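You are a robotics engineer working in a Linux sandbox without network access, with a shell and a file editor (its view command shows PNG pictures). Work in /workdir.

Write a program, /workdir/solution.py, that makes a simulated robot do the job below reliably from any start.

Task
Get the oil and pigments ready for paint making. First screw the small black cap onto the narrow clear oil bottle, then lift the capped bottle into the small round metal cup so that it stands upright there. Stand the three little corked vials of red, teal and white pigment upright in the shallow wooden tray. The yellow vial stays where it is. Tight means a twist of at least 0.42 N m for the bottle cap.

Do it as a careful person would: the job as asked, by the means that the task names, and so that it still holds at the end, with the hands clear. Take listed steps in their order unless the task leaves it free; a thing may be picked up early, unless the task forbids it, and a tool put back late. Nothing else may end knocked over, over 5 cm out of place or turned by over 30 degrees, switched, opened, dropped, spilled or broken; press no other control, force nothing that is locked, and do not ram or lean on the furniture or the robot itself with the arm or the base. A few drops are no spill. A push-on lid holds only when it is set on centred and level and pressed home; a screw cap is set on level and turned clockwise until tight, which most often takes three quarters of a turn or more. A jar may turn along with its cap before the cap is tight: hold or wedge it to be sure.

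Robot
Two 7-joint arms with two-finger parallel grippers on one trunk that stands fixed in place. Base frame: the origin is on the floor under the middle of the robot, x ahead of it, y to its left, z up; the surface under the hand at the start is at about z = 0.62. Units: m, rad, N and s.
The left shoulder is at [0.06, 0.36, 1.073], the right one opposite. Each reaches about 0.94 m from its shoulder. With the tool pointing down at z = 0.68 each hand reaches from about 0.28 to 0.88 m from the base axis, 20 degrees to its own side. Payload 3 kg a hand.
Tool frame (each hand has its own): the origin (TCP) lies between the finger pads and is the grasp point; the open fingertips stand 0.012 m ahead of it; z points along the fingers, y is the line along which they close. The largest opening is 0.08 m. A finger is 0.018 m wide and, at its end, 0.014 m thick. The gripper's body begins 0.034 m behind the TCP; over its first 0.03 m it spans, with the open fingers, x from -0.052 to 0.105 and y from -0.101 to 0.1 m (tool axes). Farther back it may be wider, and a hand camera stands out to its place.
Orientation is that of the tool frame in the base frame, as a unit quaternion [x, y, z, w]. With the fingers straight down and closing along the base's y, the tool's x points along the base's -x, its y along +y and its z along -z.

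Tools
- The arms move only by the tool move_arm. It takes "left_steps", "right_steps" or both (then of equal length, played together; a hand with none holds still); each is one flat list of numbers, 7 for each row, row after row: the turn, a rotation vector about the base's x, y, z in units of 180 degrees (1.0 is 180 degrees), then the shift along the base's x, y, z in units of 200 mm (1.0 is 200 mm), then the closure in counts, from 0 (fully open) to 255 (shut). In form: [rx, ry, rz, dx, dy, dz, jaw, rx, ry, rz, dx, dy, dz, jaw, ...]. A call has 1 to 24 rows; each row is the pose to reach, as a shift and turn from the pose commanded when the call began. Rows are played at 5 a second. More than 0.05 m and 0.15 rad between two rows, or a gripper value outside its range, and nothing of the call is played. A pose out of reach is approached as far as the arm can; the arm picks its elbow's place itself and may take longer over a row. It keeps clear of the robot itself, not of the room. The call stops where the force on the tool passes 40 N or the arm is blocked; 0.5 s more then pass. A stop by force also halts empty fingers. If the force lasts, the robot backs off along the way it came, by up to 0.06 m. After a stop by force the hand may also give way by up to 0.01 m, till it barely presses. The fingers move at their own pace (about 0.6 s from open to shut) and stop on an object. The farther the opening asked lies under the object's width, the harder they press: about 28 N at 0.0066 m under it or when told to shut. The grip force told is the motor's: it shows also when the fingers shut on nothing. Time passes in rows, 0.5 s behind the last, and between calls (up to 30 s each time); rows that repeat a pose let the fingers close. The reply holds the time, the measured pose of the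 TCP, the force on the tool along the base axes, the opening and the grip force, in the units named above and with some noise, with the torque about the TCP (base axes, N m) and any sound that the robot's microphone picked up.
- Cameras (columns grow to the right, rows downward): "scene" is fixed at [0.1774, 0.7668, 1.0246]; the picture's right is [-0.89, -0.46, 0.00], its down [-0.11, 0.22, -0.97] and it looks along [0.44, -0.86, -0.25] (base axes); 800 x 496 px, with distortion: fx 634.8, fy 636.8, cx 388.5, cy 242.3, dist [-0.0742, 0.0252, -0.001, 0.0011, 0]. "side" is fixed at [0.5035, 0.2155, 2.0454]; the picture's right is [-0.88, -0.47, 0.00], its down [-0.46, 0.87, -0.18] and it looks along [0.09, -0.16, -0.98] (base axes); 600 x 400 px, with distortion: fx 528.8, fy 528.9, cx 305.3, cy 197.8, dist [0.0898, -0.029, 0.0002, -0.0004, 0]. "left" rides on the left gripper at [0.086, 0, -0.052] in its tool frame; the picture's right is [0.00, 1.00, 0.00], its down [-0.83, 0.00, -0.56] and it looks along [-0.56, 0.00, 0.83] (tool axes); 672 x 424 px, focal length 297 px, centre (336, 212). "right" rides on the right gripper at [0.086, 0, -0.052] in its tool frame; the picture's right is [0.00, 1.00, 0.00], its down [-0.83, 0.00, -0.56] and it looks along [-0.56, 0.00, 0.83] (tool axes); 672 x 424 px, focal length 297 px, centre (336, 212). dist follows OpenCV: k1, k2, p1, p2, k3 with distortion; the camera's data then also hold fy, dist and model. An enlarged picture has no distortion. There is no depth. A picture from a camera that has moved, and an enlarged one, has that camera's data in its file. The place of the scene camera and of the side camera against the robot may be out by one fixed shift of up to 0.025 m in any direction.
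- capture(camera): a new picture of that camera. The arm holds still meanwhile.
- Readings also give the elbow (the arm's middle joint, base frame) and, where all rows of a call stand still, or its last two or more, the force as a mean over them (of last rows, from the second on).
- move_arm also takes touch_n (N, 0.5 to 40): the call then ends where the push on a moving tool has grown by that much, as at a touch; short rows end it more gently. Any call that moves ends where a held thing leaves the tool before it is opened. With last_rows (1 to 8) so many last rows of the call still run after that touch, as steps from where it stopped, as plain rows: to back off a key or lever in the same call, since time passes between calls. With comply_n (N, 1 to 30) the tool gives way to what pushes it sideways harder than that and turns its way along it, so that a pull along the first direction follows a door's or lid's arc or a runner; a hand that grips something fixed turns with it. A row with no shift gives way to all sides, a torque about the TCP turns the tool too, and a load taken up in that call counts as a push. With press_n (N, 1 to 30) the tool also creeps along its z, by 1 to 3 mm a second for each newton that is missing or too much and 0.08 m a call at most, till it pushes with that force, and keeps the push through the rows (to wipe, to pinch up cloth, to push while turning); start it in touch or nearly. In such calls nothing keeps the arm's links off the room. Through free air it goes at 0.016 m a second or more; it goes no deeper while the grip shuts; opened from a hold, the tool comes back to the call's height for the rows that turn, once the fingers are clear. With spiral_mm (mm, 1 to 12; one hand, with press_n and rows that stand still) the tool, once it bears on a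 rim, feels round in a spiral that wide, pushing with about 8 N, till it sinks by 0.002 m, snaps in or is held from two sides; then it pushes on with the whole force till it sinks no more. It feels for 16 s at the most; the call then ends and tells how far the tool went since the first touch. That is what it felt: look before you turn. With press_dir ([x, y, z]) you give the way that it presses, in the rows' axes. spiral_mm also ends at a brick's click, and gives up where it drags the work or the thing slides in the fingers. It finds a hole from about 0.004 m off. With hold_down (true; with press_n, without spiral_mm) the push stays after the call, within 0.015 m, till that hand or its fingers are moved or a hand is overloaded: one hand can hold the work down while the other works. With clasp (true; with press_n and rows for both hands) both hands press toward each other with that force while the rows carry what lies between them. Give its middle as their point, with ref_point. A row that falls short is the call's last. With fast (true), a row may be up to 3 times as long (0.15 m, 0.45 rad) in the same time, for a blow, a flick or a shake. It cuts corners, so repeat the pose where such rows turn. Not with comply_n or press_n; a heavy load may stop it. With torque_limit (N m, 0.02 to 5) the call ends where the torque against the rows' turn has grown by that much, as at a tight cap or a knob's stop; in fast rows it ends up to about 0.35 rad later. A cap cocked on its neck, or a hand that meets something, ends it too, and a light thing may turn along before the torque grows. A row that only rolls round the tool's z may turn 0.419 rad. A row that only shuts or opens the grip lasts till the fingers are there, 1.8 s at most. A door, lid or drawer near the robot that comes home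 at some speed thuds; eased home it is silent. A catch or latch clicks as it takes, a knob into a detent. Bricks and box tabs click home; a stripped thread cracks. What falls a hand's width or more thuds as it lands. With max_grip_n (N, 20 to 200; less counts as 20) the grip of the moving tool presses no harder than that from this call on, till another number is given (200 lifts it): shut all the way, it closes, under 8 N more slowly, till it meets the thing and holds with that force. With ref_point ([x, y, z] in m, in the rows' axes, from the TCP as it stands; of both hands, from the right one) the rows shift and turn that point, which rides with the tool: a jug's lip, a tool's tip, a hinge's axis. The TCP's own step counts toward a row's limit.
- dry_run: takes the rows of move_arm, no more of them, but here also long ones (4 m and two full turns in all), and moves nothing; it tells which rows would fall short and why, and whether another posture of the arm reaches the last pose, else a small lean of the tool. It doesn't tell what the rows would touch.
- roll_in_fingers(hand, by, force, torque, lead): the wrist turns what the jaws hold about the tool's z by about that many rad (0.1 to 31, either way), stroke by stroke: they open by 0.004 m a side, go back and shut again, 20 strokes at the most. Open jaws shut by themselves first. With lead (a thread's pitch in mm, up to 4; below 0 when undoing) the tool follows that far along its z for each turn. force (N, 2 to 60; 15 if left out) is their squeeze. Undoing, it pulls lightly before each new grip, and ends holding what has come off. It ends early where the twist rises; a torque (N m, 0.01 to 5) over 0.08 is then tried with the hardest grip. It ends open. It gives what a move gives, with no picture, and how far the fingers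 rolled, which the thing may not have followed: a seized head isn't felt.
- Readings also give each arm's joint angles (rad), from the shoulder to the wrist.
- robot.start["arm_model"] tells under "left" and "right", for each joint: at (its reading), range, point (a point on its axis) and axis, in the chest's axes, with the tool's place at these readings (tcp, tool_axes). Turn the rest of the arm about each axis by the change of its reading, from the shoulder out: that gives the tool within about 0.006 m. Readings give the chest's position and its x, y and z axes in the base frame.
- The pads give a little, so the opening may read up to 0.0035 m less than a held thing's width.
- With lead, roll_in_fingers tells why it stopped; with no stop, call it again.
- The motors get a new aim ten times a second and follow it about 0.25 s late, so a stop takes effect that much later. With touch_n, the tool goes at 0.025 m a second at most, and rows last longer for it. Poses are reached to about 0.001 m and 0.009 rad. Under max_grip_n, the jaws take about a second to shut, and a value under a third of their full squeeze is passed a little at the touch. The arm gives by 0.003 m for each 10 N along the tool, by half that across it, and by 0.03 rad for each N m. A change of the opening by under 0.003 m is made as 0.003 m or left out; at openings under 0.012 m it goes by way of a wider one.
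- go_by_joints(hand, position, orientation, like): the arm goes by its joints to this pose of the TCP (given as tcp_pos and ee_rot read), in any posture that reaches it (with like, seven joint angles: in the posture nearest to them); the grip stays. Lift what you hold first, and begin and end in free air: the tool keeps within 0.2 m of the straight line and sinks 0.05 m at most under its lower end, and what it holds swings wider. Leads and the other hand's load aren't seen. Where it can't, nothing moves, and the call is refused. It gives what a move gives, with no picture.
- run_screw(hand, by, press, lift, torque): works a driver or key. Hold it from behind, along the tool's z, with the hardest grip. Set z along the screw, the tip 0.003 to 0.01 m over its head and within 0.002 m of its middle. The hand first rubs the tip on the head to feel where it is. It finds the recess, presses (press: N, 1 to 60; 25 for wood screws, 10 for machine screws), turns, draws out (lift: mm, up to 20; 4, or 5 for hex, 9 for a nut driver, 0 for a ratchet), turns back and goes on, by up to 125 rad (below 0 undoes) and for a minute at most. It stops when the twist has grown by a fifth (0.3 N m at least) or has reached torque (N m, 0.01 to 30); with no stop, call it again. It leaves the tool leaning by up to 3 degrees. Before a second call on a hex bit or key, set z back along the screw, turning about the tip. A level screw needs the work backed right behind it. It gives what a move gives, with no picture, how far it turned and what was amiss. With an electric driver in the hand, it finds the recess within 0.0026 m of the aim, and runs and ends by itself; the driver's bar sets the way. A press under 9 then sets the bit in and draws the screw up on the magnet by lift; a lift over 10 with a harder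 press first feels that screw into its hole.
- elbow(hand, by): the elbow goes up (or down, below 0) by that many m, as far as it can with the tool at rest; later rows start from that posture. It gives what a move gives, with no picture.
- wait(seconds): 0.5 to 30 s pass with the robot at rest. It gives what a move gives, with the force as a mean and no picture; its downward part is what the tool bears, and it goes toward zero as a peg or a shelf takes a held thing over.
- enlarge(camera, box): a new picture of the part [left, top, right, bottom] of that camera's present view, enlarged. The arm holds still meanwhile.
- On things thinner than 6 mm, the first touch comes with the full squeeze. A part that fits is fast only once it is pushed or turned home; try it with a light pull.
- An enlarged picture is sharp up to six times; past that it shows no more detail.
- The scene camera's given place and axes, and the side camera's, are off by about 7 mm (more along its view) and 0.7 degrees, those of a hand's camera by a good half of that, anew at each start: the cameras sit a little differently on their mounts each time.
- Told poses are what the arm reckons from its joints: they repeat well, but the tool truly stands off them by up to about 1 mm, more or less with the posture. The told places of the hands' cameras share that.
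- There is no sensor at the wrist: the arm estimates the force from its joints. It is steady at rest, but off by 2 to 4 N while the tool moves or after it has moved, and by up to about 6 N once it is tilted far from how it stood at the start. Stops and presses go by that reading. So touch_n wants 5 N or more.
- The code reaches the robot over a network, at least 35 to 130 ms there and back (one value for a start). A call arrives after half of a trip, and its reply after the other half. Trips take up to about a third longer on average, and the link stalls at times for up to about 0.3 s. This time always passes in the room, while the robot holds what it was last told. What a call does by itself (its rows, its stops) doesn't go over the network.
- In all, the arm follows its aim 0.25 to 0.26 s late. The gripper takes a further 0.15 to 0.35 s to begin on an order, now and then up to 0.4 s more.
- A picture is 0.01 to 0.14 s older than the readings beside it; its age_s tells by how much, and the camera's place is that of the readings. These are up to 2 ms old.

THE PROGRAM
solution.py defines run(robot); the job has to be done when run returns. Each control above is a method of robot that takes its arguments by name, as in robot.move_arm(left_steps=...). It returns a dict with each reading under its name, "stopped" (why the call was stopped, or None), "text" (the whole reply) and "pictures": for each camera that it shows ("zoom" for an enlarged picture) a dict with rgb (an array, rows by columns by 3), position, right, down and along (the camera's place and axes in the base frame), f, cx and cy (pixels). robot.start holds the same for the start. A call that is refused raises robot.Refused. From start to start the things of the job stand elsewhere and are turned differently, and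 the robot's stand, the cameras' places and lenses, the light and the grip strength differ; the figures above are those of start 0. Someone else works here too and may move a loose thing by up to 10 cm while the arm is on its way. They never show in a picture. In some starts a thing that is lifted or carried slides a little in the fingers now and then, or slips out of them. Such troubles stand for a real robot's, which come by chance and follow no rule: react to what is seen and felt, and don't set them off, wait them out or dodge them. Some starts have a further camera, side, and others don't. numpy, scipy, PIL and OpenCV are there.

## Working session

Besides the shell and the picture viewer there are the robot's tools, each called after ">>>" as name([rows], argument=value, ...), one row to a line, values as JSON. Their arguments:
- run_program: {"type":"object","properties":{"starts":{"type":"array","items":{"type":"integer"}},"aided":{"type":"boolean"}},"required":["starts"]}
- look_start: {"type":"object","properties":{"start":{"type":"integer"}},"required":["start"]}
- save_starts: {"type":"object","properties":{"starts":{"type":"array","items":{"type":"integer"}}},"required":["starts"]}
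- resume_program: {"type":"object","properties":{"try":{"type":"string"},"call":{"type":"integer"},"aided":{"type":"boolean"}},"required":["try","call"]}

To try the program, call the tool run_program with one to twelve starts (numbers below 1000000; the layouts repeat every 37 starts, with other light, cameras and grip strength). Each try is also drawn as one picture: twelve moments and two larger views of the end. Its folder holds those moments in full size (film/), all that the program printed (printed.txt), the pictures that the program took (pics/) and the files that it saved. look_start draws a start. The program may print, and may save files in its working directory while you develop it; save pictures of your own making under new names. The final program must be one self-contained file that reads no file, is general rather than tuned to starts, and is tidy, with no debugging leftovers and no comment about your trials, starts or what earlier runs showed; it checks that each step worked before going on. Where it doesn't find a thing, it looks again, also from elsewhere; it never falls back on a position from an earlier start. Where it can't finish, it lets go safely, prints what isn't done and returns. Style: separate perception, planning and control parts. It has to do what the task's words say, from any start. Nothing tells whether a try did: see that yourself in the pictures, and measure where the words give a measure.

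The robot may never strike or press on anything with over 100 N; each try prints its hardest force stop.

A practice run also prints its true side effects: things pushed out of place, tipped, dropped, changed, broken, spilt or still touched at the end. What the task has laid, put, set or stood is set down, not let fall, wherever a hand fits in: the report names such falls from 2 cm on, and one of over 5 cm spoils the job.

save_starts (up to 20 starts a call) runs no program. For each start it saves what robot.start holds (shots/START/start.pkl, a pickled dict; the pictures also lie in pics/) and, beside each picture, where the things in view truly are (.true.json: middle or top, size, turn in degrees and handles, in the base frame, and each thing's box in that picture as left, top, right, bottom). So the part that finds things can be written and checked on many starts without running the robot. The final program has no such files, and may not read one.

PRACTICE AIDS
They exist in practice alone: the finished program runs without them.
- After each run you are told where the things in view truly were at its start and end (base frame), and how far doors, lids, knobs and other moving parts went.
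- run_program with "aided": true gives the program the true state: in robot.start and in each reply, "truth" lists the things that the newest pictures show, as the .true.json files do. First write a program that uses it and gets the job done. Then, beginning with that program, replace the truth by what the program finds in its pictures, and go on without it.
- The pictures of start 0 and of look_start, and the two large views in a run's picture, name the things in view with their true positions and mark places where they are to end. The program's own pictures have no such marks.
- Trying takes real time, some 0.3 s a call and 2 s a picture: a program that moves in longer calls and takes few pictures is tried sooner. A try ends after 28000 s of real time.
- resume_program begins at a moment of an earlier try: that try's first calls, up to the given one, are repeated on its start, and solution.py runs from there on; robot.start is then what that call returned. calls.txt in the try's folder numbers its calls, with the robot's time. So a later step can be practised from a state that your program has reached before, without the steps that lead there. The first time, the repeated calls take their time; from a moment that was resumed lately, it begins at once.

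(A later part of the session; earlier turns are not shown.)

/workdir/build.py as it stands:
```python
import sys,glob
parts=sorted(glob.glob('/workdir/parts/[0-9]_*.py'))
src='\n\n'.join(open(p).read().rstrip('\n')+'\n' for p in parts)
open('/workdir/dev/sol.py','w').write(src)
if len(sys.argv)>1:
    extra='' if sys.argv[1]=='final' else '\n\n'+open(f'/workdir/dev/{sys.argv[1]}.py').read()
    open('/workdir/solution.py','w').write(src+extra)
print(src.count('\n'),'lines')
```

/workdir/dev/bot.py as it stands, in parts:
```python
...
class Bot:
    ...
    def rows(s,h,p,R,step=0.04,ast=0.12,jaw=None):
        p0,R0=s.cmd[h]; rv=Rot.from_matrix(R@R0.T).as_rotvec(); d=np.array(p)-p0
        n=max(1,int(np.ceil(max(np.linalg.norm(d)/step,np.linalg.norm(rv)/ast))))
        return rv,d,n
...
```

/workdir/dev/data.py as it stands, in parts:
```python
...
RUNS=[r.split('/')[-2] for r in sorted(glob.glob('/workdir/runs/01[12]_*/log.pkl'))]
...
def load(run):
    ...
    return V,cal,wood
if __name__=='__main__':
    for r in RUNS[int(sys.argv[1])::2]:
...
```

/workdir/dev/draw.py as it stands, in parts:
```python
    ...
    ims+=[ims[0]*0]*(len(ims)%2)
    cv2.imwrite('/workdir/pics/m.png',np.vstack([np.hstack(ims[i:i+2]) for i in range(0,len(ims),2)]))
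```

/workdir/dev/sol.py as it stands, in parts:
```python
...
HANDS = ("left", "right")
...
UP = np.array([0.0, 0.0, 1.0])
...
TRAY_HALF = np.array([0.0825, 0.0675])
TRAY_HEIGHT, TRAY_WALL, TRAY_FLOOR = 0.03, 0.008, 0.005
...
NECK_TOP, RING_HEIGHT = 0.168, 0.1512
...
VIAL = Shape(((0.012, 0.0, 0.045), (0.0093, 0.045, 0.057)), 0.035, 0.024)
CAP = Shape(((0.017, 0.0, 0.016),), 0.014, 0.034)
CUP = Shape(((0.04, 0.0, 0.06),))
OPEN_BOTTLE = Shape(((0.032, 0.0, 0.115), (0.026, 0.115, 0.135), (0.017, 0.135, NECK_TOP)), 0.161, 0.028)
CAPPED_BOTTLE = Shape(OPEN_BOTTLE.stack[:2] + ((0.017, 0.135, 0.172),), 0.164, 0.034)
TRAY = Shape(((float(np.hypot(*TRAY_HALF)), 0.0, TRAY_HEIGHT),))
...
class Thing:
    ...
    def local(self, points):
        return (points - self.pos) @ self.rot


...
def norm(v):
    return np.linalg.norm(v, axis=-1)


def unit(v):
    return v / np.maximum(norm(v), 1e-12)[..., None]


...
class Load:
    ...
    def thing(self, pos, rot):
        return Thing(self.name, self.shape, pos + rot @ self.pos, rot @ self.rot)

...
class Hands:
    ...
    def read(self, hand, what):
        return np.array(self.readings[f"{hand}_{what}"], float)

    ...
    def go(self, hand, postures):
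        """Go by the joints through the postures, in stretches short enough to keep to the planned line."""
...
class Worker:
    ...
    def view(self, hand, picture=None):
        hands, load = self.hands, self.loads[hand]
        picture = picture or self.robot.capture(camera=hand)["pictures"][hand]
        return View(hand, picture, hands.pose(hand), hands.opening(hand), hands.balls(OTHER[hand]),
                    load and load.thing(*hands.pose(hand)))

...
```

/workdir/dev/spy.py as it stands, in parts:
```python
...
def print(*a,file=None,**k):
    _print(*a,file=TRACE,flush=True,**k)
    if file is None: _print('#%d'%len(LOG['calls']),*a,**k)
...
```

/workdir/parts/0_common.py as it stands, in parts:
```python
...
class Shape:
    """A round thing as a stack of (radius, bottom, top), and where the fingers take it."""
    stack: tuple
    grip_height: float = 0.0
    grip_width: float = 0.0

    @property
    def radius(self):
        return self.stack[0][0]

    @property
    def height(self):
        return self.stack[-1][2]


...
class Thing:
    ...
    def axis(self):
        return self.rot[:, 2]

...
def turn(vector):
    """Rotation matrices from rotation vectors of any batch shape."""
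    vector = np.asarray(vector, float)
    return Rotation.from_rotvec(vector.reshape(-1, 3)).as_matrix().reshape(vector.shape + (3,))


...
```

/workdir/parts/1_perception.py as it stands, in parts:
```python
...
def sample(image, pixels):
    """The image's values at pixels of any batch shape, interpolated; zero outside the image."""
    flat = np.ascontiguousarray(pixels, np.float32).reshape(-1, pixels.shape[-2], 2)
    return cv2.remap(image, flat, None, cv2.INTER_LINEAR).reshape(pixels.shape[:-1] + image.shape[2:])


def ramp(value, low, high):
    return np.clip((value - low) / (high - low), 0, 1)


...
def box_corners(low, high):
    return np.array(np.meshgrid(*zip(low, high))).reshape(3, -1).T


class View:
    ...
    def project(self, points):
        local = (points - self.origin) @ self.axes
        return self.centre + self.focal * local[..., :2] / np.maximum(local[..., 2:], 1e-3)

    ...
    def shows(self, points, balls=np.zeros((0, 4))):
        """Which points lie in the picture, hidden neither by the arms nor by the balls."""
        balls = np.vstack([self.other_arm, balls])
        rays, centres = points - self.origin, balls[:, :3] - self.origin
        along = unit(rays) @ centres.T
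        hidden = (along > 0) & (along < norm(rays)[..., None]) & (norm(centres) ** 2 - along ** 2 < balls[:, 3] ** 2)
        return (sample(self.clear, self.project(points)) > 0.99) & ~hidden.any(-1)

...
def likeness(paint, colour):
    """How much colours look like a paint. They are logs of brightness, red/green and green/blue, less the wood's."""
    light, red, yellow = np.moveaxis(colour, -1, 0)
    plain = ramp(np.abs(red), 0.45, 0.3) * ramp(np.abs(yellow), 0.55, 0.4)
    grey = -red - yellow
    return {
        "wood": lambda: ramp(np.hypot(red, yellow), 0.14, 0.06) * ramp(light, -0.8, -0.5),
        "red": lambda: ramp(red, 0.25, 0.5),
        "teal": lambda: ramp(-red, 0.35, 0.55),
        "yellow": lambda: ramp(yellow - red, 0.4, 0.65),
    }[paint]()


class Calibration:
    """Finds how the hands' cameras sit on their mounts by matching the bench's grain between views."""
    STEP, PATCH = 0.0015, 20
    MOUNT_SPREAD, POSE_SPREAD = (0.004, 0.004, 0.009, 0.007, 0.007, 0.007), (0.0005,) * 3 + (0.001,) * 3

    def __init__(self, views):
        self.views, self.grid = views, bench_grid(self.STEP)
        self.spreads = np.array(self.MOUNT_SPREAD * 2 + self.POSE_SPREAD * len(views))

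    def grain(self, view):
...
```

```bash
cd /workdir && cat >> parts/1_perception.py <<'E'


# ======================================================================================
# Perception: fitting the things' outlines to the pictures
# ======================================================================================

@dataclass(frozen=True)
class Part:
    """A convex part of a thing whose outline shows: its corners, and the paint inside the outline or, for a hole, around it."""
    corners: np.ndarray
    paint: str
    hole: bool = False
    opaque: bool = False
    samples: int = 48


def drum(radius, bottom, top):
    around = np.linspace(0, 2 * np.pi, 32, endpoint=False)
    return np.array([(radius * np.cos(a), radius * np.sin(a), z) for z in {bottom, top} for a in around])


RING, OIL = Part(drum(0.017, 0.15, 0.1525), "black"), Part(drum(0.029, 0.1, 0.1), "oil")
GLASS = Part(drum(0.032, 0.0, 0.11), "any")
PARTS = {
    CAP: [Part(drum(*CAP.stack[0]), "black")],
    CUP: [Part(drum(*CUP.stack[0]), "metal"), Part(drum(0.0375, 0.06, 0.06), "metal")],
    TRAY: [Part(box_corners((*-TRAY_HALF, 0.0), (*TRAY_HALF, TRAY_HEIGHT)), "tray", samples=160)],
    OPEN_BOTTLE: [RING, Part(drum(0.014, RING_HEIGHT, RING_HEIGHT), "black", hole=True), OIL, GLASS],
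    CAPPED_BOTTLE: [Part(drum(0.017, 0.15, 0.172), "black", opaque=True, samples=96), OIL, GLASS],
}


def parts_of(thing):
    if thing.shape is VIAL:
        return [Part(drum(*VIAL.stack[1]), "cork", opaque=True, samples=24), Part(drum(*VIAL.stack[0]), thing.name, samples=64)]
    return PARTS[thing.shape]


def screen_balls(thing):
    """Balls that hide about as much as the thing does."""
    balls = [(0.0, 0.0, z, 1.15 * radius) for radius, bottom, top in thing.shape.stack if thing.shape is not TRAY
             for z in np.linspace(bottom, top, 3 + int((top - bottom) / radius))[1:-1]]
    balls = np.reshape(balls, (-1, 4))
    return np.c_[thing.pos + balls[:, :3] @ thing.rot.T, balls[:, 3]]


def outline(view, thing, part):
    """Points along a part's outline in a view, and the picture's directions from its paint outward."""
    corners = thing.pos + part.corners @ thing.rot.T
    loop = corners[cv2.convexHull(view.project(corners).astype(np.float32), returnPoints=False)[:, 0]]
    loop = np.vstack([loop, loop[:1]])
    way = np.r_[0, np.cumsum(norm(np.diff(loop, axis=0)))]
    at = way[-1] * (np.arange(part.samples) + np.array([[0.3], [0.5], [0.7]])) / part.samples
    behind, points, ahead = np.stack([np.interp(at, way, column) for column in loop.T], -1)
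    along = unit(view.project(ahead) - view.project(behind))
    return points, along[:, ::-1] * ((-1, 1) if part.hole else (1, -1))
E
python3 build.py; cat > dev/p1.py <<'E'
from data import *
from collections import defaultdict
S=defaultdict(list); oil=defaultdict(list)
def step(v,P,n,o=0.):
    uv=v.project(P); return sample(v.colour,uv+(o-1.5)*n)-v.wood, sample(v.colour,uv+(o+1.5)*n)-v.wood
for r in RUNS:
    V,_,_=load(r)
    for v in V:
        for n,t in v.true.items():
            if n not in v.listed and n!='yellow' or getattr(t,'bad',0): continue
            B=np.vstack([screen_balls(o) for m,o in v.true.items() if m!=n])
            for k,p in enumerate(parts_of(t)):
                P,N=outline(v,t,p); ok=v.shows(P,B)
                if ok.sum()>8: a,b=step(v,P[ok],N[ok]); S[(n if t.shape is not CAPPED_BOTTLE else 'capped') if p.paint!='cork' else 'cork',k,p.paint].append(np.c_[a,a-b])
                if p.opaque: c=t.pos+t.rot@p.corners.mean(0); B=np.vstack([B,np.r_[c,norm(p.corners-p.corners.mean(0)).max()*.95]])
            if n=='bottle' and norm(t.pos+.1*UP-v.origin)<0.3:
                for rr in np.arange(.026,.0325,.001):
                    for h in np.arange(.085,.115,.002):
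                        P,N=outline(v,t,Part(drum(rr,h,h),'oil')); ok=v.shows(P,B)
                        if ok.sum()>8: a,b=step(v,P[ok],N[ok]); oil[round(rr,3),round(h,3)].append(np.mean(np.clip((b-a)[:,0]+(b-a)[:,1]+(b-a)[:,2],-.3,.3)))
for k,a in sorted(S.items()):
    a=np.vstack(a); q=lambda x:np.percentile(x,[3,15,50,85,97]).round(2)
    print(k,len(a),'\n  in lum',q(a[:,0]),'rg',q(a[:,1]),'gb',q(a[:,2]),'grey',q(-a[:,1]-a[:,2]),'\n  step lum',q(a[:,3]),'grey',q(-a[:,4]-a[:,5]))
print(sorted(((round(float(np.mean(x)),3),float(k[0]),float(k[1])) for k,x in oil.items()),reverse=True)[:6])
E
cd dev && time python3 p1.py
```

```text
1429 lines
('bottle', 0, 'black') 8731 
  in lum [-1.28 -1.03 -0.57 -0.23  0.06] rg [-0.17 -0.15 -0.09 -0.03  0.02] gb [-0.23 -0.19 -0.12 -0.04  0.03] grey [-0.05  0.07  0.22  0.33  0.39] 
  step lum [-1.14 -0.78 -0.36 -0.01  0.16] grey [-0.11 -0.03  0.03  0.11  0.22]
('bottle', 1, 'black') 8767 
  in lum [-1.33 -1.13 -0.64 -0.34 -0.16] rg [-0.18 -0.16 -0.13 -0.05  0.01] gb [-0.25 -0.22 -0.16 -0.06  0.02] grey [-0.02  0.11  0.29  0.37  0.41] 
  step lum [-1.03 -0.71 -0.24  0.07  0.44] grey [-0.17 -0.05  0.02  0.13  0.22]
('bottle', 2, 'oil') 9652 
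  in lum [-0.81 -0.57 -0.33 -0.03  0.09] rg [-0.16 -0.13 -0.09 -0.06 -0.03] gb [-0.19 -0.16 -0.11 -0.06 -0.04] grey [0.08 0.12 0.21 0.28 0.34] 
  step lum [-0.46 -0.22 -0.03  0.02  0.11] grey [-0.04 -0.01  0.03  0.1   0.15]
('bottle', 3, 'any') 9618 
  in lum [-0.53 -0.27 -0.07  0.09  0.28] rg [-0.15 -0.08 -0.04 -0.01  0.01] gb [-0.17 -0.1  -0.05 -0.02  0.  ] grey [-0.01  0.03  0.09  0.18  0.32] 
  step lum [-0.36 -0.17 -0.    0.19  0.4 ] grey [-0.04 -0.    0.05  0.12  0.18]
('cap', 0, 'black') 7320 
  in lum [-1.62 -1.27 -1.   -0.56  0.02] rg [-0.16 -0.08 -0.02  0.04  0.1 ] gb [-0.21 -0.15 -0.07  0.    0.07] grey [-0.15 -0.04  0.09  0.22  0.37] 
  step lum [-1.34 -1.06 -0.81 -0.3   0.02] grey [-0.17 -0.06  0.07  0.16  0.25]
('capped', 0, 'black') 7691 
  in lum [-1.48 -1.2  -0.74 -0.16  0.14] rg [-0.18 -0.16 -0.09 -0.02  0.03] gb [-0.22 -0.18 -0.13 -0.04  0.02] grey [-0.04  0.05  0.22  0.33  0.38] 
  step lum [-1.25 -0.93 -0.43 -0.    0.09] grey [-0.11 -0.04  0.02  0.1   0.24]
('capped', 1, 'oil') 4333 
  in lum [-0.69 -0.53 -0.29 -0.03  0.06] rg [-0.17 -0.14 -0.09 -0.06 -0.04] gb [-0.17 -0.15 -0.12 -0.07 -0.05] grey [0.1  0.14 0.22 0.29 0.33] 
  step lum [-0.36 -0.15 -0.01  0.03  0.1 ] grey [-0.05 -0.01  0.02  0.09  0.16]
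('capped', 2, 'any') 4144 
  in lum [-0.56 -0.33 -0.1   0.07  0.26] rg [-0.16 -0.12 -0.05 -0.01  0.01] gb [-0.18 -0.14 -0.07 -0.02  0.  ] grey [-0.01  0.04  0.12  0.26  0.33] 
  step lum [-0.3  -0.08  0.02  0.22  0.52] grey [-0.13 -0.02  0.03  0.11  0.18]
('cork', 0, 'cork') 24358 
  in lum [-1.13 -0.67 -0.34 -0.17 -0.05] rg [-0.16 -0.02  0.03  0.07  0.26] gb [-0.06  0.06  0.14  0.22  0.44] grey [-0.63 -0.32 -0.17 -0.04  0.22] 
  step lum [-0.56 -0.28 -0.06  0.23  0.61] grey [-0.9  -0.34 -0.13  0.12  0.57]
('cup', 0, 'metal') 12638 
  in lum [-0.72 -0.5  -0.31 -0.12  0.22] rg [-0.18 -0.15 -0.02  0.01  0.03] gb [-0.21 -0.18 -0.04 -0.01  0.02] grey [-0.03  0.    0.05  0.33  0.39] 
  step lum [-0.38 -0.23 -0.1   0.07  0.43] grey [-0.04 -0.    0.03  0.27  0.34]
('cup', 1, 'metal') 10749 
  in lum [-0.98 -0.72 -0.44 -0.17  0.13] rg [-0.2  -0.19 -0.17 -0.15 -0.12] gb [-0.24 -0.23 -0.21 -0.18 -0.14] grey [0.27 0.34 0.38 0.41 0.43] 
  step lum [-0.91 -0.62 -0.32 -0.02  0.23] grey [-0.04  0.04  0.16  0.25  0.3 ]
('red', 1, 'red') 16513 
  in lum [-1.26 -0.92 -0.56 -0.27 -0.06] rg [0.05 0.16 0.35 0.58 0.81] gb [-0.04 -0.    0.05  0.2   0.29] grey [-0.98 -0.71 -0.42 -0.22 -0.05] 
  step lum [-0.89 -0.61 -0.29 -0.    0.27] grey [-0.83 -0.59 -0.33 -0.11 -0.  ]
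('teal', 1, 'teal') 16664 
  in lum [-1.1  -0.78 -0.48 -0.23 -0.07] rg [-0.75 -0.5  -0.27 -0.07  0.02] gb [-0.15 -0.12 -0.06  0.03  0.13] grey [-0.14  0.05  0.33  0.61  0.89] 
  step lum [-0.72 -0.44 -0.17  0.06  0.34] grey [-0.05  0.09  0.33  0.59  0.82]
('tray', 0, 'tray') 50456 
  in lum [-0.9  -0.63 -0.33 -0.13  0.  ] rg [-0.    0.02  0.06  0.09  0.11] gb [-0.    0.05  0.11  0.17  0.21] grey [-0.32 -0.25 -0.17 -0.07 -0.  ] 
  step lum [-0.51 -0.29 -0.06  0.07  0.24] grey [-0.29 -0.21 -0.13 -0.05  0.  ]
('white', 1, 'white') 13936 
  in lum [-0.76 -0.47 -0.17  0.07  0.21] rg [-0.13 -0.1  -0.06 -0.01  0.05] gb [-0.15 -0.13 -0.08  0.    0.13] grey [-0.17  0.01  0.14  0.23  0.27] 
  step lum [-0.3  -0.09  0.09  0.31  0.55] grey [-0.08  0.03  0.15  0.24  0.39]
('yellow', 1, 'yellow') 15128 
  in lum [-0.79 -0.58 -0.38 -0.19 -0.07] rg [-0.07 -0.05 -0.04 -0.01  0.03] gb [0.09 0.26 0.52 0.72 0.91] grey [-0.86 -0.68 -0.49 -0.26 -0.07] 
  step lum [-0.48 -0.31 -0.12  0.04  0.18] grey [-0.75 -0.6  -0.42 -0.2  -0.03]
[(0.093, 0.029, 0.097), (0.091, 0.03, 0.095), (0.09, 0.03, 0.097), (0.083, 0.029, 0.099), (0.083, 0.029, 0.095), (0.082, 0.03, 0.099)]
real	0m19.115s
user	0m18.824s
sys	0m0.368s
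```

```bash
cd /workdir && cat >> dev/data.py <<'E'
def crop(v,t,size=200,true=None,dots=True):
    P=np.vstack([outline(v,t,p)[0] for p in parts_of(t)]); uv=v.project(P); vis=v.shows(P)
    lo,hi=np.clip(uv.min(0),0,(672,424)),np.clip(uv.max(0),0,(672,424)); c=(lo+hi)/2; s=size/max((hi-lo).max()*1.25,30)
    M=np.array([[s,0,size/2-s*c[0]],[0,s,size/2-s*c[1]]]); im=cv2.warpAffine(np.clip(v.rgb*1.35,0,255).astype(np.uint8),M,(size,size),flags=cv2.INTER_CUBIC)[:,:,::-1].copy()
    if true is not None:
        for p in v.project(np.vstack([outline(v,true,p)[0][::2] for p in parts_of(true)])): cv2.circle(im,tuple(np.round(M@[*p,1]).astype(int)),0,(255,0,255),-1)
    if dots:
        for p,o in zip(uv,vis): cv2.circle(im,tuple(np.round(M@[*p,1]).astype(int)),0,(0,255,0) if o else (0,0,255),-1)
    return im
def label(im,s):
    for k,x in enumerate(s.split('\n')): cv2.putText(im,x,(2,11+12*k),0,.38,(0,255,255),1,cv2.LINE_AA)
    return im
def sheet(ims,cols=7,out='/workdir/pics/m.png'):
    ims=ims+[ims[0]*0]*(-len(ims)%cols); cv2.imwrite(out,np.vstack([np.hstack(ims[i:i+cols]) for i in range(0,len(ims),cols)]))
E
python3 - <<'E'
s=open('/workdir/dev/data.py').read(); a=s.index("if __name__"); b=s.index("def crop(")
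open('/workdir/dev/data.py','w').write(s[:a]+s[b:]+s[a:b])
E
cd dev && python3 - <<'E'
from data import *
V,_,_=load('012_start9')
L=[(10,'bottle'),(11,'bottle'),(14,'bottle'),(20,'bottle'),(21,'bottle'),(17,'cap'),(18,'cap'),(20,'cap'),(14,'cup'),(3,'cup'),(4,'cup'),(23,'cup'),(3,'tray'),(8,'tray'),(30,'tray'),(26,'red'),(31,'teal'),(26,'white'),(8,'white'),(8,'bottle')]
sheet([label(crop(V[k],V[k].true[n],300),f'{k} {n}') for k,n in L],5)
E
```

```text
(no output)
```

View /workdir/pics/m.png

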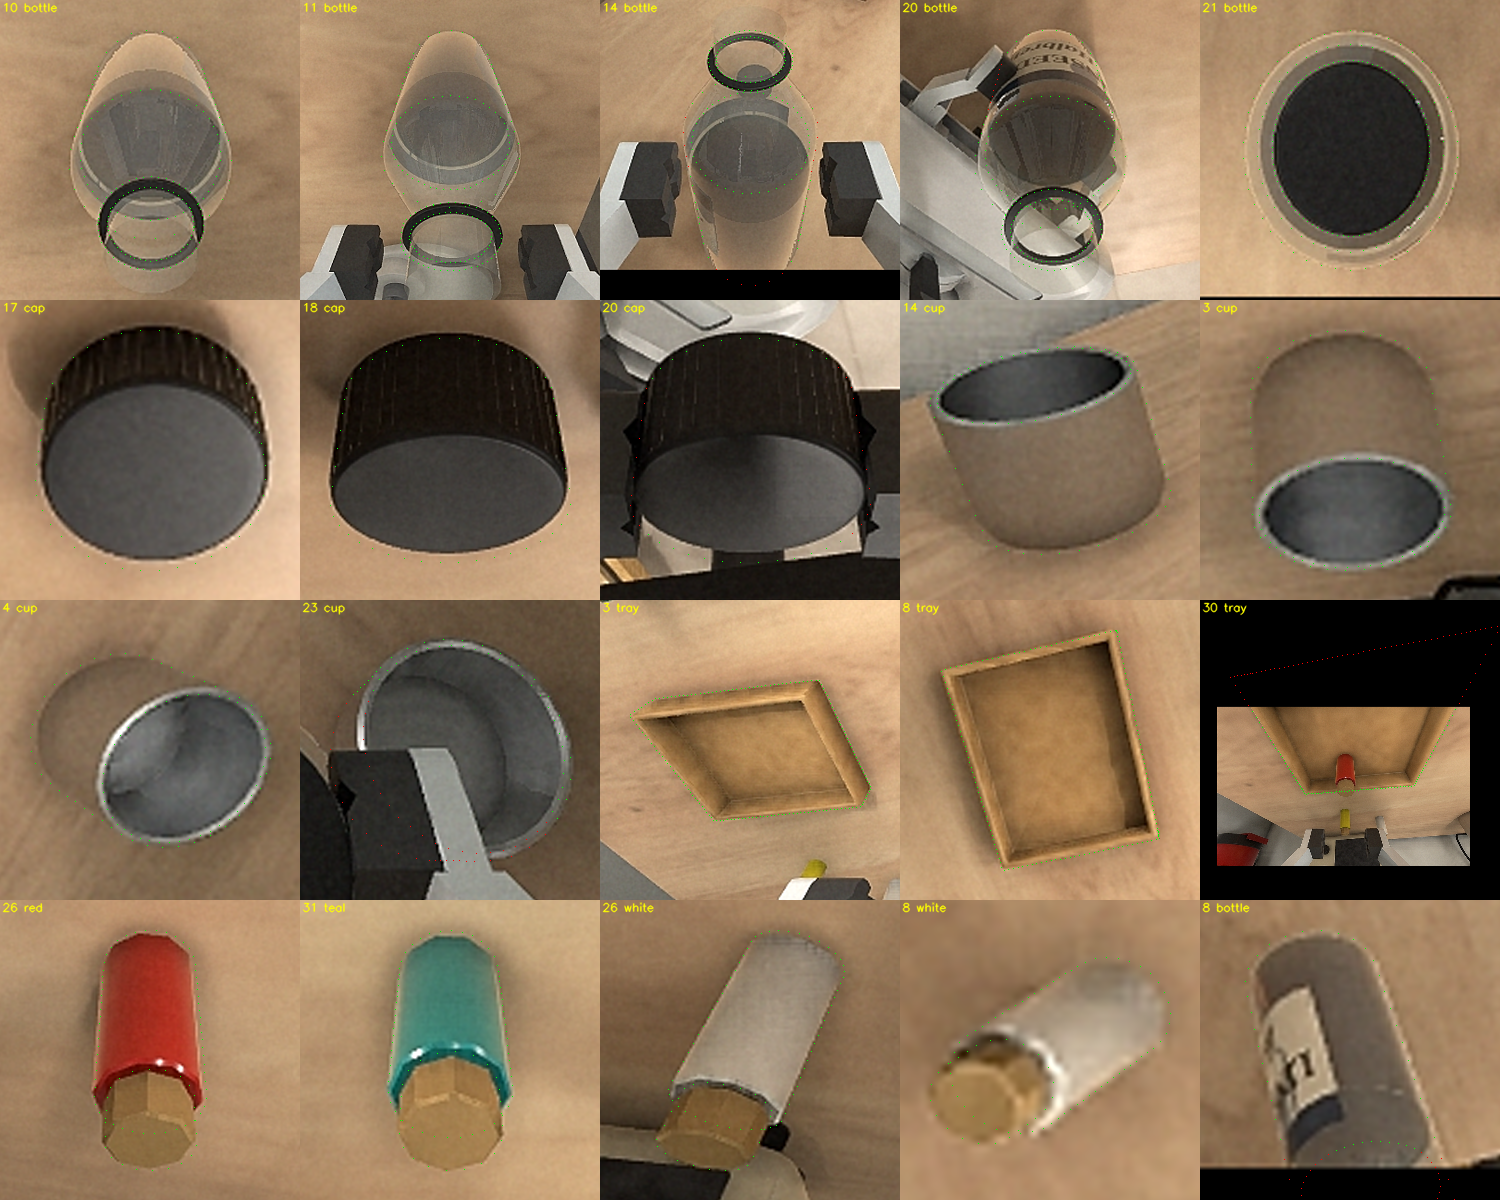

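```bash
cd /workdir && python3 - <<'E'
s=open('parts/1_perception.py').read()
a=s.index('@dataclass(frozen=True)\nclass Part')
s=s[:a]+'''@dataclass(frozen=True)
class Part:
    """A convex part of a thing: its corners, and the paint that shows that deep inside its outline.

    A hole has its paint around it, at a negative depth.
    """
    corners: np.ndarray
    paint: str
    depth: float
    samples: int
    opaque: bool = False

    def ball(self, thing):
        middle = self.corners.mean(0)
        return np.r_[thing.pos + thing.rot @ middle, 0.95 * norm(self.corners - middle).max()]


def drum(radius, bottom, top):
    around = np.linspace(0, 2 * np.pi, 32, endpoint=False)
    return np.array([(radius * np.cos(a), radius * np.sin(a), z) for z in sorted({bottom, top}) for a in around])


BOTTLE_BODY = [Part(drum(0.0292, 0.097, 0.097), "oil", 0.006, 32), Part(drum(0.032, 0.0, 0.11), "glass", 0.004, 48)]
PARTS = {
    CAP: [Part(drum(0.0172, 0.0, 0.016), "black", 0.004, 64)],
    CUP: [Part(drum(0.0375, 0.06, 0.06), "metal", 0.005, 48), Part(drum(0.04, 0.06, 0.06), "metal", 0.007, 48)],
    TRAY: [Part(box_corners((*-TRAY_HALF, 0.0), (*TRAY_HALF, TRAY_HEIGHT)), "tray", 0.005, 160)],
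    OPEN_BOTTLE: [Part(drum(0.017, 0.15, 0.1525), "ring", 0.0015, 48),
                  Part(drum(0.0138, RING_HEIGHT, RING_HEIGHT), "ring", -0.0015, 32)] + BOTTLE_BODY,
    CAPPED_BOTTLE: [Part(drum(0.0172, 0.15, 0.172), "black", 0.004, 80, opaque=True)] + BOTTLE_BODY,
}


def parts_of(thing):
    """A thing's parts; the opaque ones hide those after them."""
    if thing.shape is VIAL:
        return [Part(drum(*VIAL.stack[1]), "cork", 0.004, 24, opaque=True), Part(drum(*VIAL.stack[0]), thing.name, 0.006, 64)]
    return PARTS[thing.shape]


def screen_balls(things):
    """Balls that hide about as much as the things do."""
    return np.reshape([(*thing.pos + z * thing.axis, 1.15 * radius) for thing in things if thing.shape is not TRAY
                       for radius, bottom, top in thing.shape.stack
                       for z in np.linspace(bottom, top, 3 + int((top - bottom) / radius))[1:-1]], (-1, 4))


def outline(view, thing, part):
    """Points along a part's outline in a view, and the directions in the picture that lead outward from them."""
    corners = thing.pos + part.corners @ thing.rot.T
    loop = corners[cv2.convexHull(view.project(corners).astype(np.float32), returnPoints=False)[:, 0]]
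    loop = np.vstack([loop, loop[:1]])
    way = np.r_[0, np.cumsum(norm(np.diff(loop, axis=0)))]
    at = way[-1] * (np.arange(part.samples) + np.array([[0.3], [0.5], [0.7]])) / part.samples
    behind, points, ahead = np.stack([np.interp(at, way, column) for column in loop.T], -1)
    return points, unit(view.project(ahead) - view.project(behind))[:, ::-1] * (1, -1)


@dataclass
class Freedom:
    """The ways in which a thing may be off: rows of a shift and a turn about the pivot, each as far as it may go."""
    twists: np.ndarray
    pivot: np.ndarray

    @classmethod
    def on_bench(cls, thing, reach, swing):
        twists = [(reach, 0, 0, 0, 0, 0), (0, reach, 0, 0, 0, 0), (0, 0, 0, 0, 0, swing)]
        return cls(np.array(twists[:2 if thing.shape is not TRAY and abs(thing.axis[2]) > 0.9 else 3]), thing.middle)

    @classmethod
    def in_fingers(cls, pos, rot):
        zero = np.zeros(3)
        return cls(np.array([np.r_[0.008 * rot[:, 0], zero], np.r_[0.012 * rot[:, 2], zero], np.r_[zero, 0.15 * rot[:, 1]]]), pos)

    def moved(self, thing, amounts):
        shift, spin = np.split(amounts @ self.twists, 2)
        return replace(thing, pos=self.pivot + shift + turn(spin) @ (thing.pos - self.pivot), rot=turn(spin) @ thing.rot)

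    def slopes(self, view, points, outward):
        """By how many pixels each twist moves each point of an outline outward."""
        moves = self.twists[:, None, :3] + np.cross(self.twists[:, None, 3:], points - self.pivot)
        return 100 * ((view.project(points + 0.01 * moves) - view.project(points)) * outward).sum(-1).T


def edge_evidence(view, part, points, outward, reach):
    """For each point of an outline: how much the picture looks like the part's edge, at half pixels along outward."""
    offsets = np.arange(-reach - 6, reach + 7) / 2
    pixels = view.project(points)[:, None] + offsets[:, None] * outward[:, None]
    colours = sample(view.colour, pixels)
    step = (colours[:, 4:] - colours[:, :-4]) ** 2 @ np.float32([1, 2, 2])
    edge = (step / (cv2.dilate(step, np.ones((1, 9))) + 0.05 ** 2))[:, 4:-4]
    inward = (part.depth * view.focal / norm(points - view.origin))[:, None, None] * outward[:, None]
    inside = sample(view.colour, pixels[:, 6:-6] - inward) - view.wood
    return edge * likeness(part.paint, inside) * sample(view.clear, pixels[:, 6:-6])


def read_outlines(thing, views, screens, freedom, scale):
    """For each part in each view: the evidence across its visible outline, and how the freedom moves that outline."""
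    for view in views:
        balls = screens
        for part in parts_of(thing):
            points, outward = outline(view, thing, part)
            shown = view.shows(points, balls)
            if shown.sum() >= 4:
                slopes = freedom.slopes(view, points[shown], outward[shown])
                reach = int(min(2 * scale * np.abs(slopes).sum(1).max(), 300)) + 3
                yield edge_evidence(view, part, points[shown], outward[shown], reach), slopes
            if part.opaque:
                balls = np.vstack([balls, part.ball(thing)])


@dataclass
class Fit:
    """A thing laid onto the pictures: the share of its outline found, how many whole outlines showed, and its error."""
    thing: Thing
    score: float
    shown: float
    error: float


def fit_outline(thing, views, screens, freedom, scales=(1, 0.25, 0.06)):
    """Move the thing within its freedom, in finer and finer steps, to where its outline is best borne out."""
    axes = len(freedom.twists)
    steps = np.array(list(product(np.linspace(-1, 1, 15), repeat=axes)))
    amounts = np.zeros(axes)
    for scale in scales:
        trials, total, count = amounts + scale * steps, 0.0, 1e-9
        for evidence, slopes in read_outlines(freedom.moved(thing, amounts), views, screens, freedom, scale):
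            spread = int(scale * np.abs(slopes).sum(1).mean() / 7)
            evidence = cv2.GaussianBlur(cv2.dilate(evidence, np.ones((1, 2 * spread + 1))), (5, 1), 1.0)
            index = np.rint(2 * scale * steps @ slopes.T).astype(int) + evidence.shape[1] // 2
            total = total + evidence[np.arange(len(slopes)), index.clip(0, evidence.shape[1] - 1)].sum(1)
            count += len(slopes)
        amounts = trials[np.argmax(total / count - 0.05 * norm(trials) ** 2)]
    thing, found, firmness, count = freedom.moved(thing, amounts), 0.0, 1e-6 * np.eye(axes), 0
    for evidence, slopes in read_outlines(thing, views, screens, freedom, 0.0):
        borne = evidence[:, 1:-1].max(1)
        found, firmness, count = found + borne.sum(), firmness + slopes.T * borne @ slopes, count + len(borne)
    whole = sum(part.samples for part in parts_of(thing))
    reach = norm(freedom.twists[0, :3])
    return Fit(thing, found / max(count, 1), count / whole, 0.4 * reach * np.sqrt(whole * np.linalg.inv(firmness)[:2, :2].trace()))
'''
a=s.index('    plain = ramp('); b=s.index('class Calibration')
s=s[:a]+'''    plain = ramp(np.abs(red), 0.45, 0.3) * ramp(np.abs(yellow), 0.55, 0.4)
    grey = -red - yellow
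    return {
        "wood": lambda: ramp(np.hypot(red, yellow), 0.14, 0.06) * ramp(light, -0.8, -0.5),
        "red": lambda: ramp(red, 0.2, 0.4),
        "teal": lambda: ramp(-red, 0.25, 0.45),
        "yellow": lambda: ramp(yellow - red, 0.3, 0.5),
        "white": lambda: plain * ramp(grey, 0.04, 0.14) * ramp(light, -0.8, -0.55),
        "cork": lambda: plain * ramp(grey, 0.02, -0.08),
        "tray": lambda: plain * ramp(grey, -0.02, -0.1),
        "metal": lambda: plain * ramp(grey, 0.15, 0.28) * ramp(light, -1.4, -1.1),
        "oil": lambda: plain * ramp(grey, 0.08, 0.18) * ramp(light, 0.1, -0.1),
        "glass": lambda: plain * ramp(grey, -0.04, 0.04),
        "ring": lambda: plain * ramp(light, -0.25, -0.6),
        "black": lambda: plain * np.maximum(ramp(light, -0.55, -0.85), ramp(grey, 0.2, 0.3) * ramp(light, 0.3, 0.0)),
    }[paint]()


'''+s[b:]
open('parts/1_perception.py','w').write(s)
s=open('parts/0_common.py').read()
s=s.replace('''    @property
    def grip_point(self):''','''    @property
    def middle(self):
        return self.pos + self.axis * self.shape.height / 2

    @property
    def grip_point(self):''').replace('@dataclass(frozen=True)\nclass Shape','@dataclass(frozen=True, eq=False)\nclass Shape')
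open('parts/0_common.py','w').write(s)
E
python3 build.py; cat > dev/p2.py <<'E'
# single-view tracking accuracy and decoy scores
from data import *
from multiprocessing import Pool
def job(r):
    V,_,_=load(r); out=[]; rng=np.random.default_rng(0)
    for v in V:
        for n,t in v.true.items():
            if n not in v.listed and n!='yellow' or getattr(t,'bad',0) or n in v.carried: continue
            B=screen_balls([o for m,o in v.true.items() if m!=n])
            g=replace(t,pos=t.pos+np.r_[rng.uniform(-.005,.005,2),0])
            f=fit_outline(g,[v],B,Freedom.on_bench(g,0.012,0.1))
            if f.shown<0.15: continue
            a=rng.uniform(0,7); d=replace(t,pos=t.pos+rng.uniform(.03,.1)*np.array([np.cos(a),np.sin(a),0])); fd=fit_outline(d,[v],B,Freedom.on_bench(d,0.012,0.1))
            out.append(dict(run=r,k=v.index,n=n if t.shape is not CAPPED_BOTTLE else 'capped',e=(f.thing.pos-t.pos)[:2],s=f.score,shown=f.shown,sig=f.error,d=norm(t.middle-v.origin),ds=fd.score,dshown=fd.shown,dsig=fd.error,fit=(f.thing.pos,f.thing.rot),dfit=(fd.thing.pos,fd.thing.rot)))
    return out
if __name__=='__main__':
    R=sum(Pool(2).map(job,RUNS),[]); pickle.dump(R,open('/tmp/p2.pkl','wb')); q=lambda x,p:np.percentile(x,p).round(2)
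    for n in('bottle','capped','cap','cup','tray','red','teal','white','yellow'):
        for lo,hi in((0,.26),(.26,.6)):
            A=[a for a in R if a['n']==n and lo<a['d']<hi and a['shown']>.35]
            if not A: continue
            e=np.array([norm(a['e']) for a in A])*1e3; D=[a['ds'] for a in A if a['dshown']>.35]
            print('%-7s'%n,hi,'n%4d'%len(A),'err',q(e,[50,90,99,100]),'sig',q([a['sig']*1e3 for a in A],[50,90]),'score',q([a['s'] for a in A],[0,2,10,50]),'decoy',q(D or [0],[50,90,99,100]))
E
cd dev && time python3 p2.py
```

```text
1532 lines
bottle  0.26 n 109 err [0.86 3.15 8.34 8.49] sig [0.59 0.89] score [0.25 0.34 0.39 0.6 ] decoy [0.18 0.37 0.49 0.53]
bottle  0.6 n  62 err [1.03 1.83 3.48 4.67] sig [1.26 1.8 ] score [0.59 0.59 0.64 0.73] decoy [0.11 0.28 0.42 0.43]
capped  0.26 n  50 err [ 1.74  3.95 11.58 14.53] sig [0.64 0.74] score [0.45 0.47 0.51 0.65] decoy [0.16 0.38 0.53 0.54]
capped  0.6 n   2 err [3.92 5.84 6.28 6.33] sig [3.95 4.99] score [0.4  0.4  0.43 0.57] decoy [0.09 0.09 0.09 0.09]
cap     0.26 n  33 err [1.49 2.51 3.57 3.66] sig [0.5  0.62] score [0.59 0.6  0.61 0.7 ] decoy [0.   0.14 0.38 0.42]
cap     0.6 n 108 err [1.15 2.27 3.08 3.4 ] sig [1.32 1.52] score [0.66 0.69 0.75 0.99] decoy [0.   0.13 0.2  0.22]
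cup     0.26 n  20 err [1.15 3.57 5.15 5.33] sig [0.75 1.56] score [0.39 0.44 0.53 0.67] decoy [0.08 0.1  0.1  0.1 ]
cup     0.6 n 169 err [ 2.36  5.07  7.87 12.07] sig [1.41 2.18] score [0.47 0.61 0.73 0.84] decoy [0.13 0.28 0.48 0.58]
tray    0.26 n 134 err [ 2.22  4.   16.2  17.11] sig [0.64 0.98] score [0.59 0.61 0.66 0.75] decoy [0.28 0.47 0.58 0.62]
tray    0.6 n 163 err [1.63 4.03 6.79 7.02] sig [1.59 2.26] score [0.69 0.71 0.79 0.86] decoy [0.27 0.5  0.67 0.71]
red     0.26 n  94 err [ 1.35  2.67  7.27 10.87] sig [0.71 1.12] score [0.3  0.43 0.55 0.67] decoy [0.08 0.22 0.3  0.31]
red     0.6 n 145 err [1.76 3.44 4.89 6.4 ] sig [1.89 2.42] score [0.23 0.26 0.44 0.73] decoy [0.02 0.12 0.21 0.25]
teal    0.26 n 106 err [1.28 3.79 8.14 9.95] sig [0.72 1.11] score [0.23 0.32 0.45 0.66] decoy [0.07 0.21 0.35 0.36]
teal    0.6 n 127 err [ 2.27  3.61  7.45 18.82] sig [2.06 2.61] score [0.22 0.23 0.41 0.72] decoy [0.04 0.17 0.36 0.44]
white   0.26 n  76 err [1.48 2.39 4.06 6.57] sig [0.71 1.13] score [0.2  0.26 0.38 0.73] decoy [0.05 0.19 0.44 0.56]
white   0.6 n  92 err [1.23 2.37 5.26 5.5 ] sig [2.05 3.47] score [0.26 0.44 0.7  0.82] decoy [0.04 0.17 0.45 0.5 ]
yellow  0.26 n  50 err [ 1.93  4.97 11.62 12.67] sig [0.77 1.27] score [0.55 0.61 0.63 0.71] decoy [0.07 0.19 0.28 0.32]
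yellow  0.6 n 108 err [ 3.23  4.77  8.36 10.48] sig [2.13 2.63] score [0.52 0.67 0.74 0.79] decoy [0.03 0.22 0.83 0.89]
real	0m39.762s
user	1m16.550s
sys	0m0.641s
```

```bash
cd /workdir/dev && cat > p3.py <<'E'
from data import *
R=pickle.load(open('/tmp/p2.pkl','rb')); rows=[]
for r in RUNS:
    V,cal,_=load(r); per={h:[] for h in HANDS}
    for a in R:
        if a['run']==r and a['shown']>.6 and a['s']>.6 and a['n'] in('cap','cup','red','white','bottle','teal'):
            v=V[a['k']]; t=v.true[a['n']]; P=t.pos+UP*{'cup':.06,'bottle':.15}.get(a['n'],.015); uv=v.project(P); d=v.project(P+np.r_[a['e'],0])-uv
            rows.append((*uv,*d,a['d'],*a['e']*1e3,v.hand=='left',a['k'],['cap','cup','red','white','bottle','teal'].index(a['n']))); per[v.hand].append((*d,*a['e']*1e3,a['d']))
    print(r,*[ '%s px %s sd %s mm %s'%(h[0],np.median(np.array(x)[:,:2],0),np.std(np.array(x)[:,:2],0),np.median(np.array(x)[:,2:4],0)) for h,x in per.items()])
A=np.array(rows)
for lo,hi in((0,.26),(.26,.7)):
  print('dist',hi)
  for v0 in(0,106,212):
    print(' '.join(str(np.median(B[:,2:4],0)) + '%3d'%len(B) if len(B) else '-' for u0 in(0,168,336,504) for B in [A[(A[:,0]>=u0)&(A[:,0]<u0+168)&(A[:,1]>=v0)&(A[:,1]<v0+106+106*(v0>200))&(A[:,4]>lo)&(A[:,4]<hi)]]))
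for k in range(6): print(k,np.median(A[A[:,9]==k][:,[2,3,5,6]],0))
E
python3 p3.py
```

```text
011_start17 l px [0.36 0.01] sd [0.95 0.83] mm [-0.19 -0.09] r px [0.73 0.23] sd [1.82 1.33] mm [0.23 1.64]
011_start22 l px [-0.77  0.62] sd [0.64 1.18] mm [ 0.33 -1.16] r px [-0.06  0.74] sd [1.06 1.28] mm [ 0.74 -0.29]
011_start3 l px [-0.19  0.19] sd [0.92 1.64] mm [ 0.41 -0.61] r px [-0.02  0.43] sd [0.84 0.94] mm [0.12 0.04]
011_start6 l px [0.06 0.58] sd [0.96 1.17] mm [ 0.72 -0.1 ] r px [0.08 0.65] sd [0.75 1.89] mm [0.7  0.77]
012_start0 l px [-0.2  0.1] sd [0.83 0.83] mm [ 0.01 -0.79] r px [-0.22  0.32] sd [1.24 1.15] mm [ 0.96 -0.16]
012_start1 l px [-1.16  1.08] sd [1.15 1.15] mm [ 0.6  -2.06] r px [-0.47 -0.04] sd [1.55 1.04] mm [-0.27 -0.94]
012_start10 l px [0.23 0.69] sd [0.89 1.1 ] mm [ 0.88 -0.92] r px [0.36 1.15] sd [1.62 2.43] mm [1.59 0.89]
012_start11 l px [-0.03  0.24] sd [0.79 0.85] mm [ 0.33 -0.01] r px [-0.13  0.76] sd [0.95 0.96] mm [0.27 0.23]
012_start12 l px [-0.16  0.25] sd [1.13 1.25] mm [-0.12 -0.77] r px [-0.35  0.94] sd [1.16 1.84] mm [ 1.18 -0.18]
012_start13 l px [-0.78  0.37] sd [0.79 0.89] mm [ 0.26 -0.89] r px [-0.12  0.69] sd [1.22 2.31] mm [ 0.6  -0.05]
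012_start2 l px [-0.35  0.05] sd [0.6  0.51] mm [ 0.21 -0.43] r px [-0.02  0.16] sd [0.73 1.08] mm [ 0.33 -0.06]
012_start4 l px [0.06 0.08] sd [0.89 0.9 ] mm [ 0.85 -1.4 ] r px [0.19 0.64] sd [1.38 1.49] mm [0.4  0.16]
012_start5 l px [-0.22  0.36] sd [0.99 1.09] mm [ 0.51 -0.36] r px [-0.36  0.73] sd [1.22 1.41] mm [ 0.84 -0.06]
012_start7 l px [-0.1  0.1] sd [0.95 0.86] mm [ 0.29 -1.3 ] r px [-0.43  1.03] sd [1.05 1.29] mm [1.4  0.41]
012_start8 l px [-0.09  0.52] sd [1.11 0.94] mm [ 0.22 -0.57] r px [0.04 0.47] sd [0.86 1.44] mm [0.91 0.45]
012_start9 l px [ 0.13 -0.02] sd [1.13 0.73] mm [ 0.52 -0.12] r px [0.13 0.54] sd [1.24 1.83] mm [ 1.49 -0.24]
dist 0.26
- - [1.03 0.03]  3 [ 1.58 -0.  ]  3
[-1.82  0.52]  6 [-0.24  0.61] 56 [-0.38  0.93] 57 [-0.28 -0.3 ]  2
[-1.69  1.53]  8 [-0.39  0.67] 60 [-0.16  1.58] 53 [ 0.74 -0.17] 12
dist 0.7
[-1.12  0.4 ] 20 [-0.14 -0.33] 29 [ 0.37 -0.02] 17 [ 1.39 -0.97]  7
[-0.94  0.8 ] 49 [-0.19  0.42]105 [0.13 0.31]111 [ 0.37 -0.16] 22
[-0.85  0.72] 50 [-0.14  0.45]126 [0.24 0.35]106 [0.29 0.27] 29
0 [-0.08  0.3   0.43 -0.17]
1 [-0.09 -0.3  -0.39 -0.22]
2 [-0.05  0.77  0.74 -0.24]
3 [-0.12  0.29  0.52 -0.39]
4 [0.13 0.18 0.12 0.09]
5 [-0.34  1.02  1.17 -1.24]
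```

```bash
cd /workdir/dev && cat > p4.py <<'E'
from data import *
R=pickle.load(open('/tmp/p2.pkl','rb')); A=[]
key={'err':lambda a:-norm(a['e']),'score':lambda a:a['s'],'decoy':lambda a:-a['ds']*(a['dshown']>.35)}[sys.argv[1]]; far=float(sys.argv[2])
for n in sys.argv[3:]:
    n,c=n.split(':'); A+=sorted([a for a in R if a['n']==n and a['d']<far and a['shown']>.35],key=key)[:int(c)]
ims={}
for r in {a['run'] for a in A}:
    V,_,_=load(r)
    for i,a in enumerate(A):
        if a['run']==r:
            v=V[a['k']]; t=v.true[a['n'].replace('capped','bottle')]; D=sys.argv[1]=='decoy'; p,Rr=a['dfit' if D else 'fit']
            ims[i]=label(crop(v,replace(t,pos=p,rot=Rr),215,None if D else t),'%s %d e%.1f s%.2f\nshown %.2f sig %.1f'%(r[2:].replace('_start','/'),a['k'],norm(a['e'])*1e3,a['ds' if D else 's'],a['dshown' if D else 'shown'],a['dsig' if D else 'sig']*1e3))
sheet([ims[i] for i in range(len(A))],7)
E
python3 p4.py err 0.26 bottle:7 capped:7 cap:3 cup:2 tray:3 red:2 teal:2 white:2
```

```text
(no output)
```

View /workdir/pics/m.png

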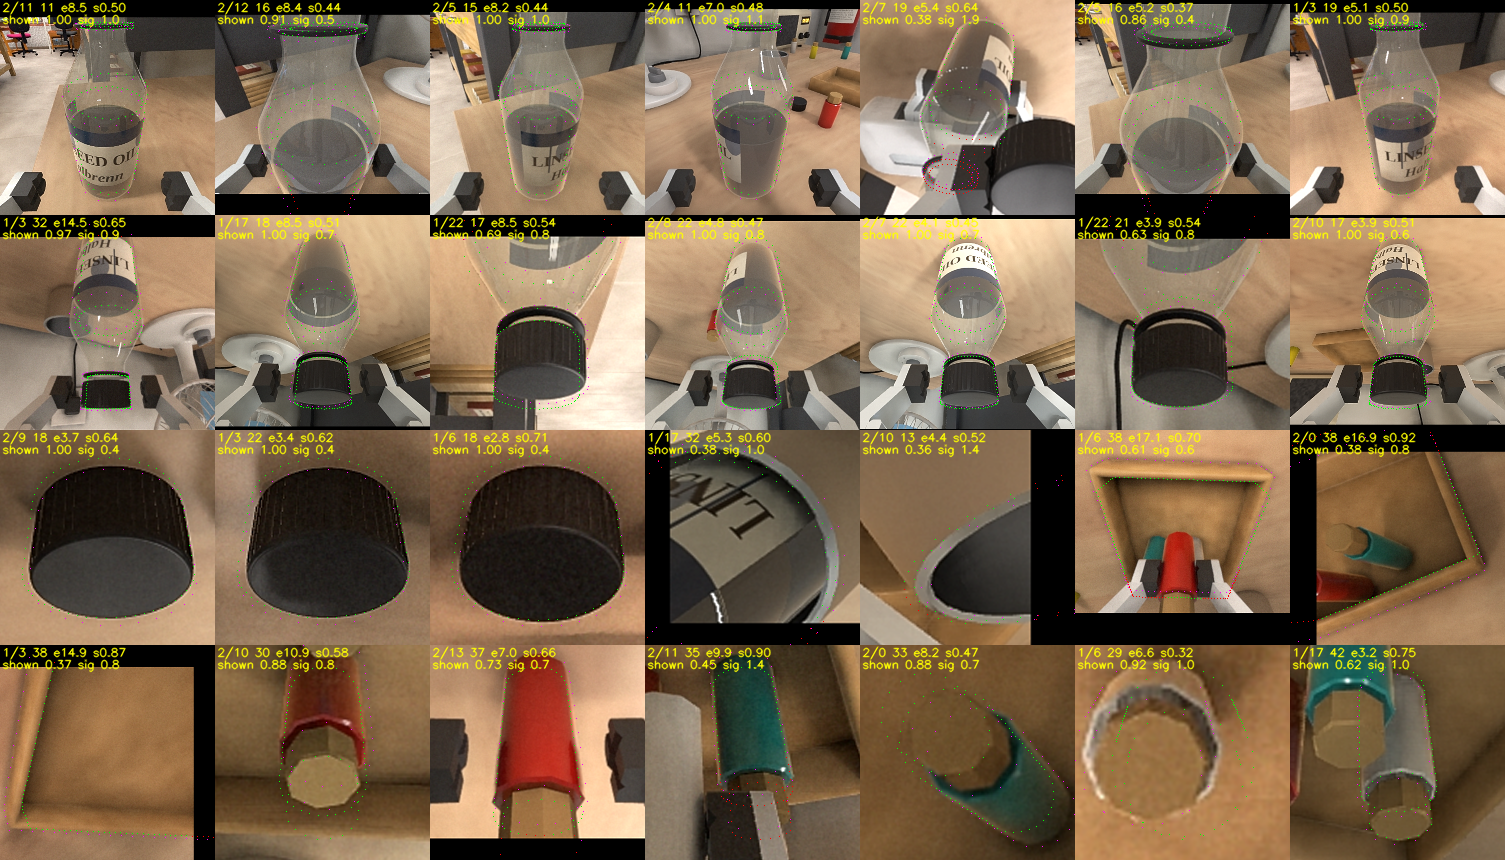

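```bash
cd /workdir/dev && cat > p5.py <<'E'
from data import *
from collections import defaultdict
import matplotlib; matplotlib.use('Agg'); import matplotlib.pyplot as plt
S=defaultdict(list); off=np.arange(-14,6,.1)*1e-3
X={'capped':[Part(drum(.017,.156,.172),'black',0,80),Part(drum(.017,.15,.1525),'black',0,80)],'tray':[Part(box_corners((*-TRAY_HALF,0.03),(*TRAY_HALF,.03)),'tray',0,160)]}
for r in RUNS:
    V,_,_=load(r)
    for v in V:
        for n,t in v.true.items():
            if n not in v.listed or getattr(t,'bad',0) or n in v.carried or not .1<norm(t.middle-v.origin)<(.3 if n in('cup','tray') else .24): continue
            B=screen_balls([o for m,o in v.true.items() if m!=n]); nn='capped' if t.shape is CAPPED_BOTTLE else 'vial' if t.shape is VIAL else n
            for k,p in enumerate(X['capped'] if nn=='capped' else parts_of(t)+X.get(nn,[])):
                P,N=outline(v,t,p); ok=v.shows(P,B); P,N=P[ok],N[ok]
                if nn=='vial' and k==0: B=np.vstack([B,p.ball(t)])
                if len(P)<4 or (nn=='vial' and t.pos[2]>.622): continue
                z=t.local(P)[:,2]; lo,hi=p.corners[:,2].min(),p.corners[:,2].max(); zone=np.where(z>hi-1e-4,'top',np.where(z<lo+1e-4,'bot','side'))
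                s=(v.focal/((P-v.origin)@v.axes[:,2]))[:,None,None]; px=v.project(P)[:,None]+off[:,None]*s*N[:,None]
                d=(sample(v.colour,px+.7*N[:,None])-sample(v.colour,px-.7*N[:,None]))**2@[1,2,2]; d=d/(d+.06**2)
                for zz in set(zone): S[nn,k,zz].append(d[zone==zz])
keys=sorted({k[:2] for k in S}); fig,ax=plt.subplots(3,5,figsize=(16,8))
for a,k in zip(ax.flat,keys):
    for z,c in(('top','r'),('side','g'),('bot','b')):
        if k+(z,) in S: a.plot(off*1e3,np.vstack(S[k+(z,)]).mean(0),c)
    a.set_title(str(k)); a.grid(); a.set_xlim((-14,6) if k[0]=='tray' else (-5,4))
plt.tight_layout(); plt.savefig('/workdir/pics/m.png',dpi=80)
E
python3 p5.py
```

```text
Traceback (most recent call last):
  File "/workdir/dev/p5.py", line 3, in <module>
    import matplotlib; matplotlib.use('Agg'); import matplotlib.pyplot as plt
    ^^^^^^^^^^^^^^^^^
ModuleNotFoundError: No module named 'matplotlib'
```

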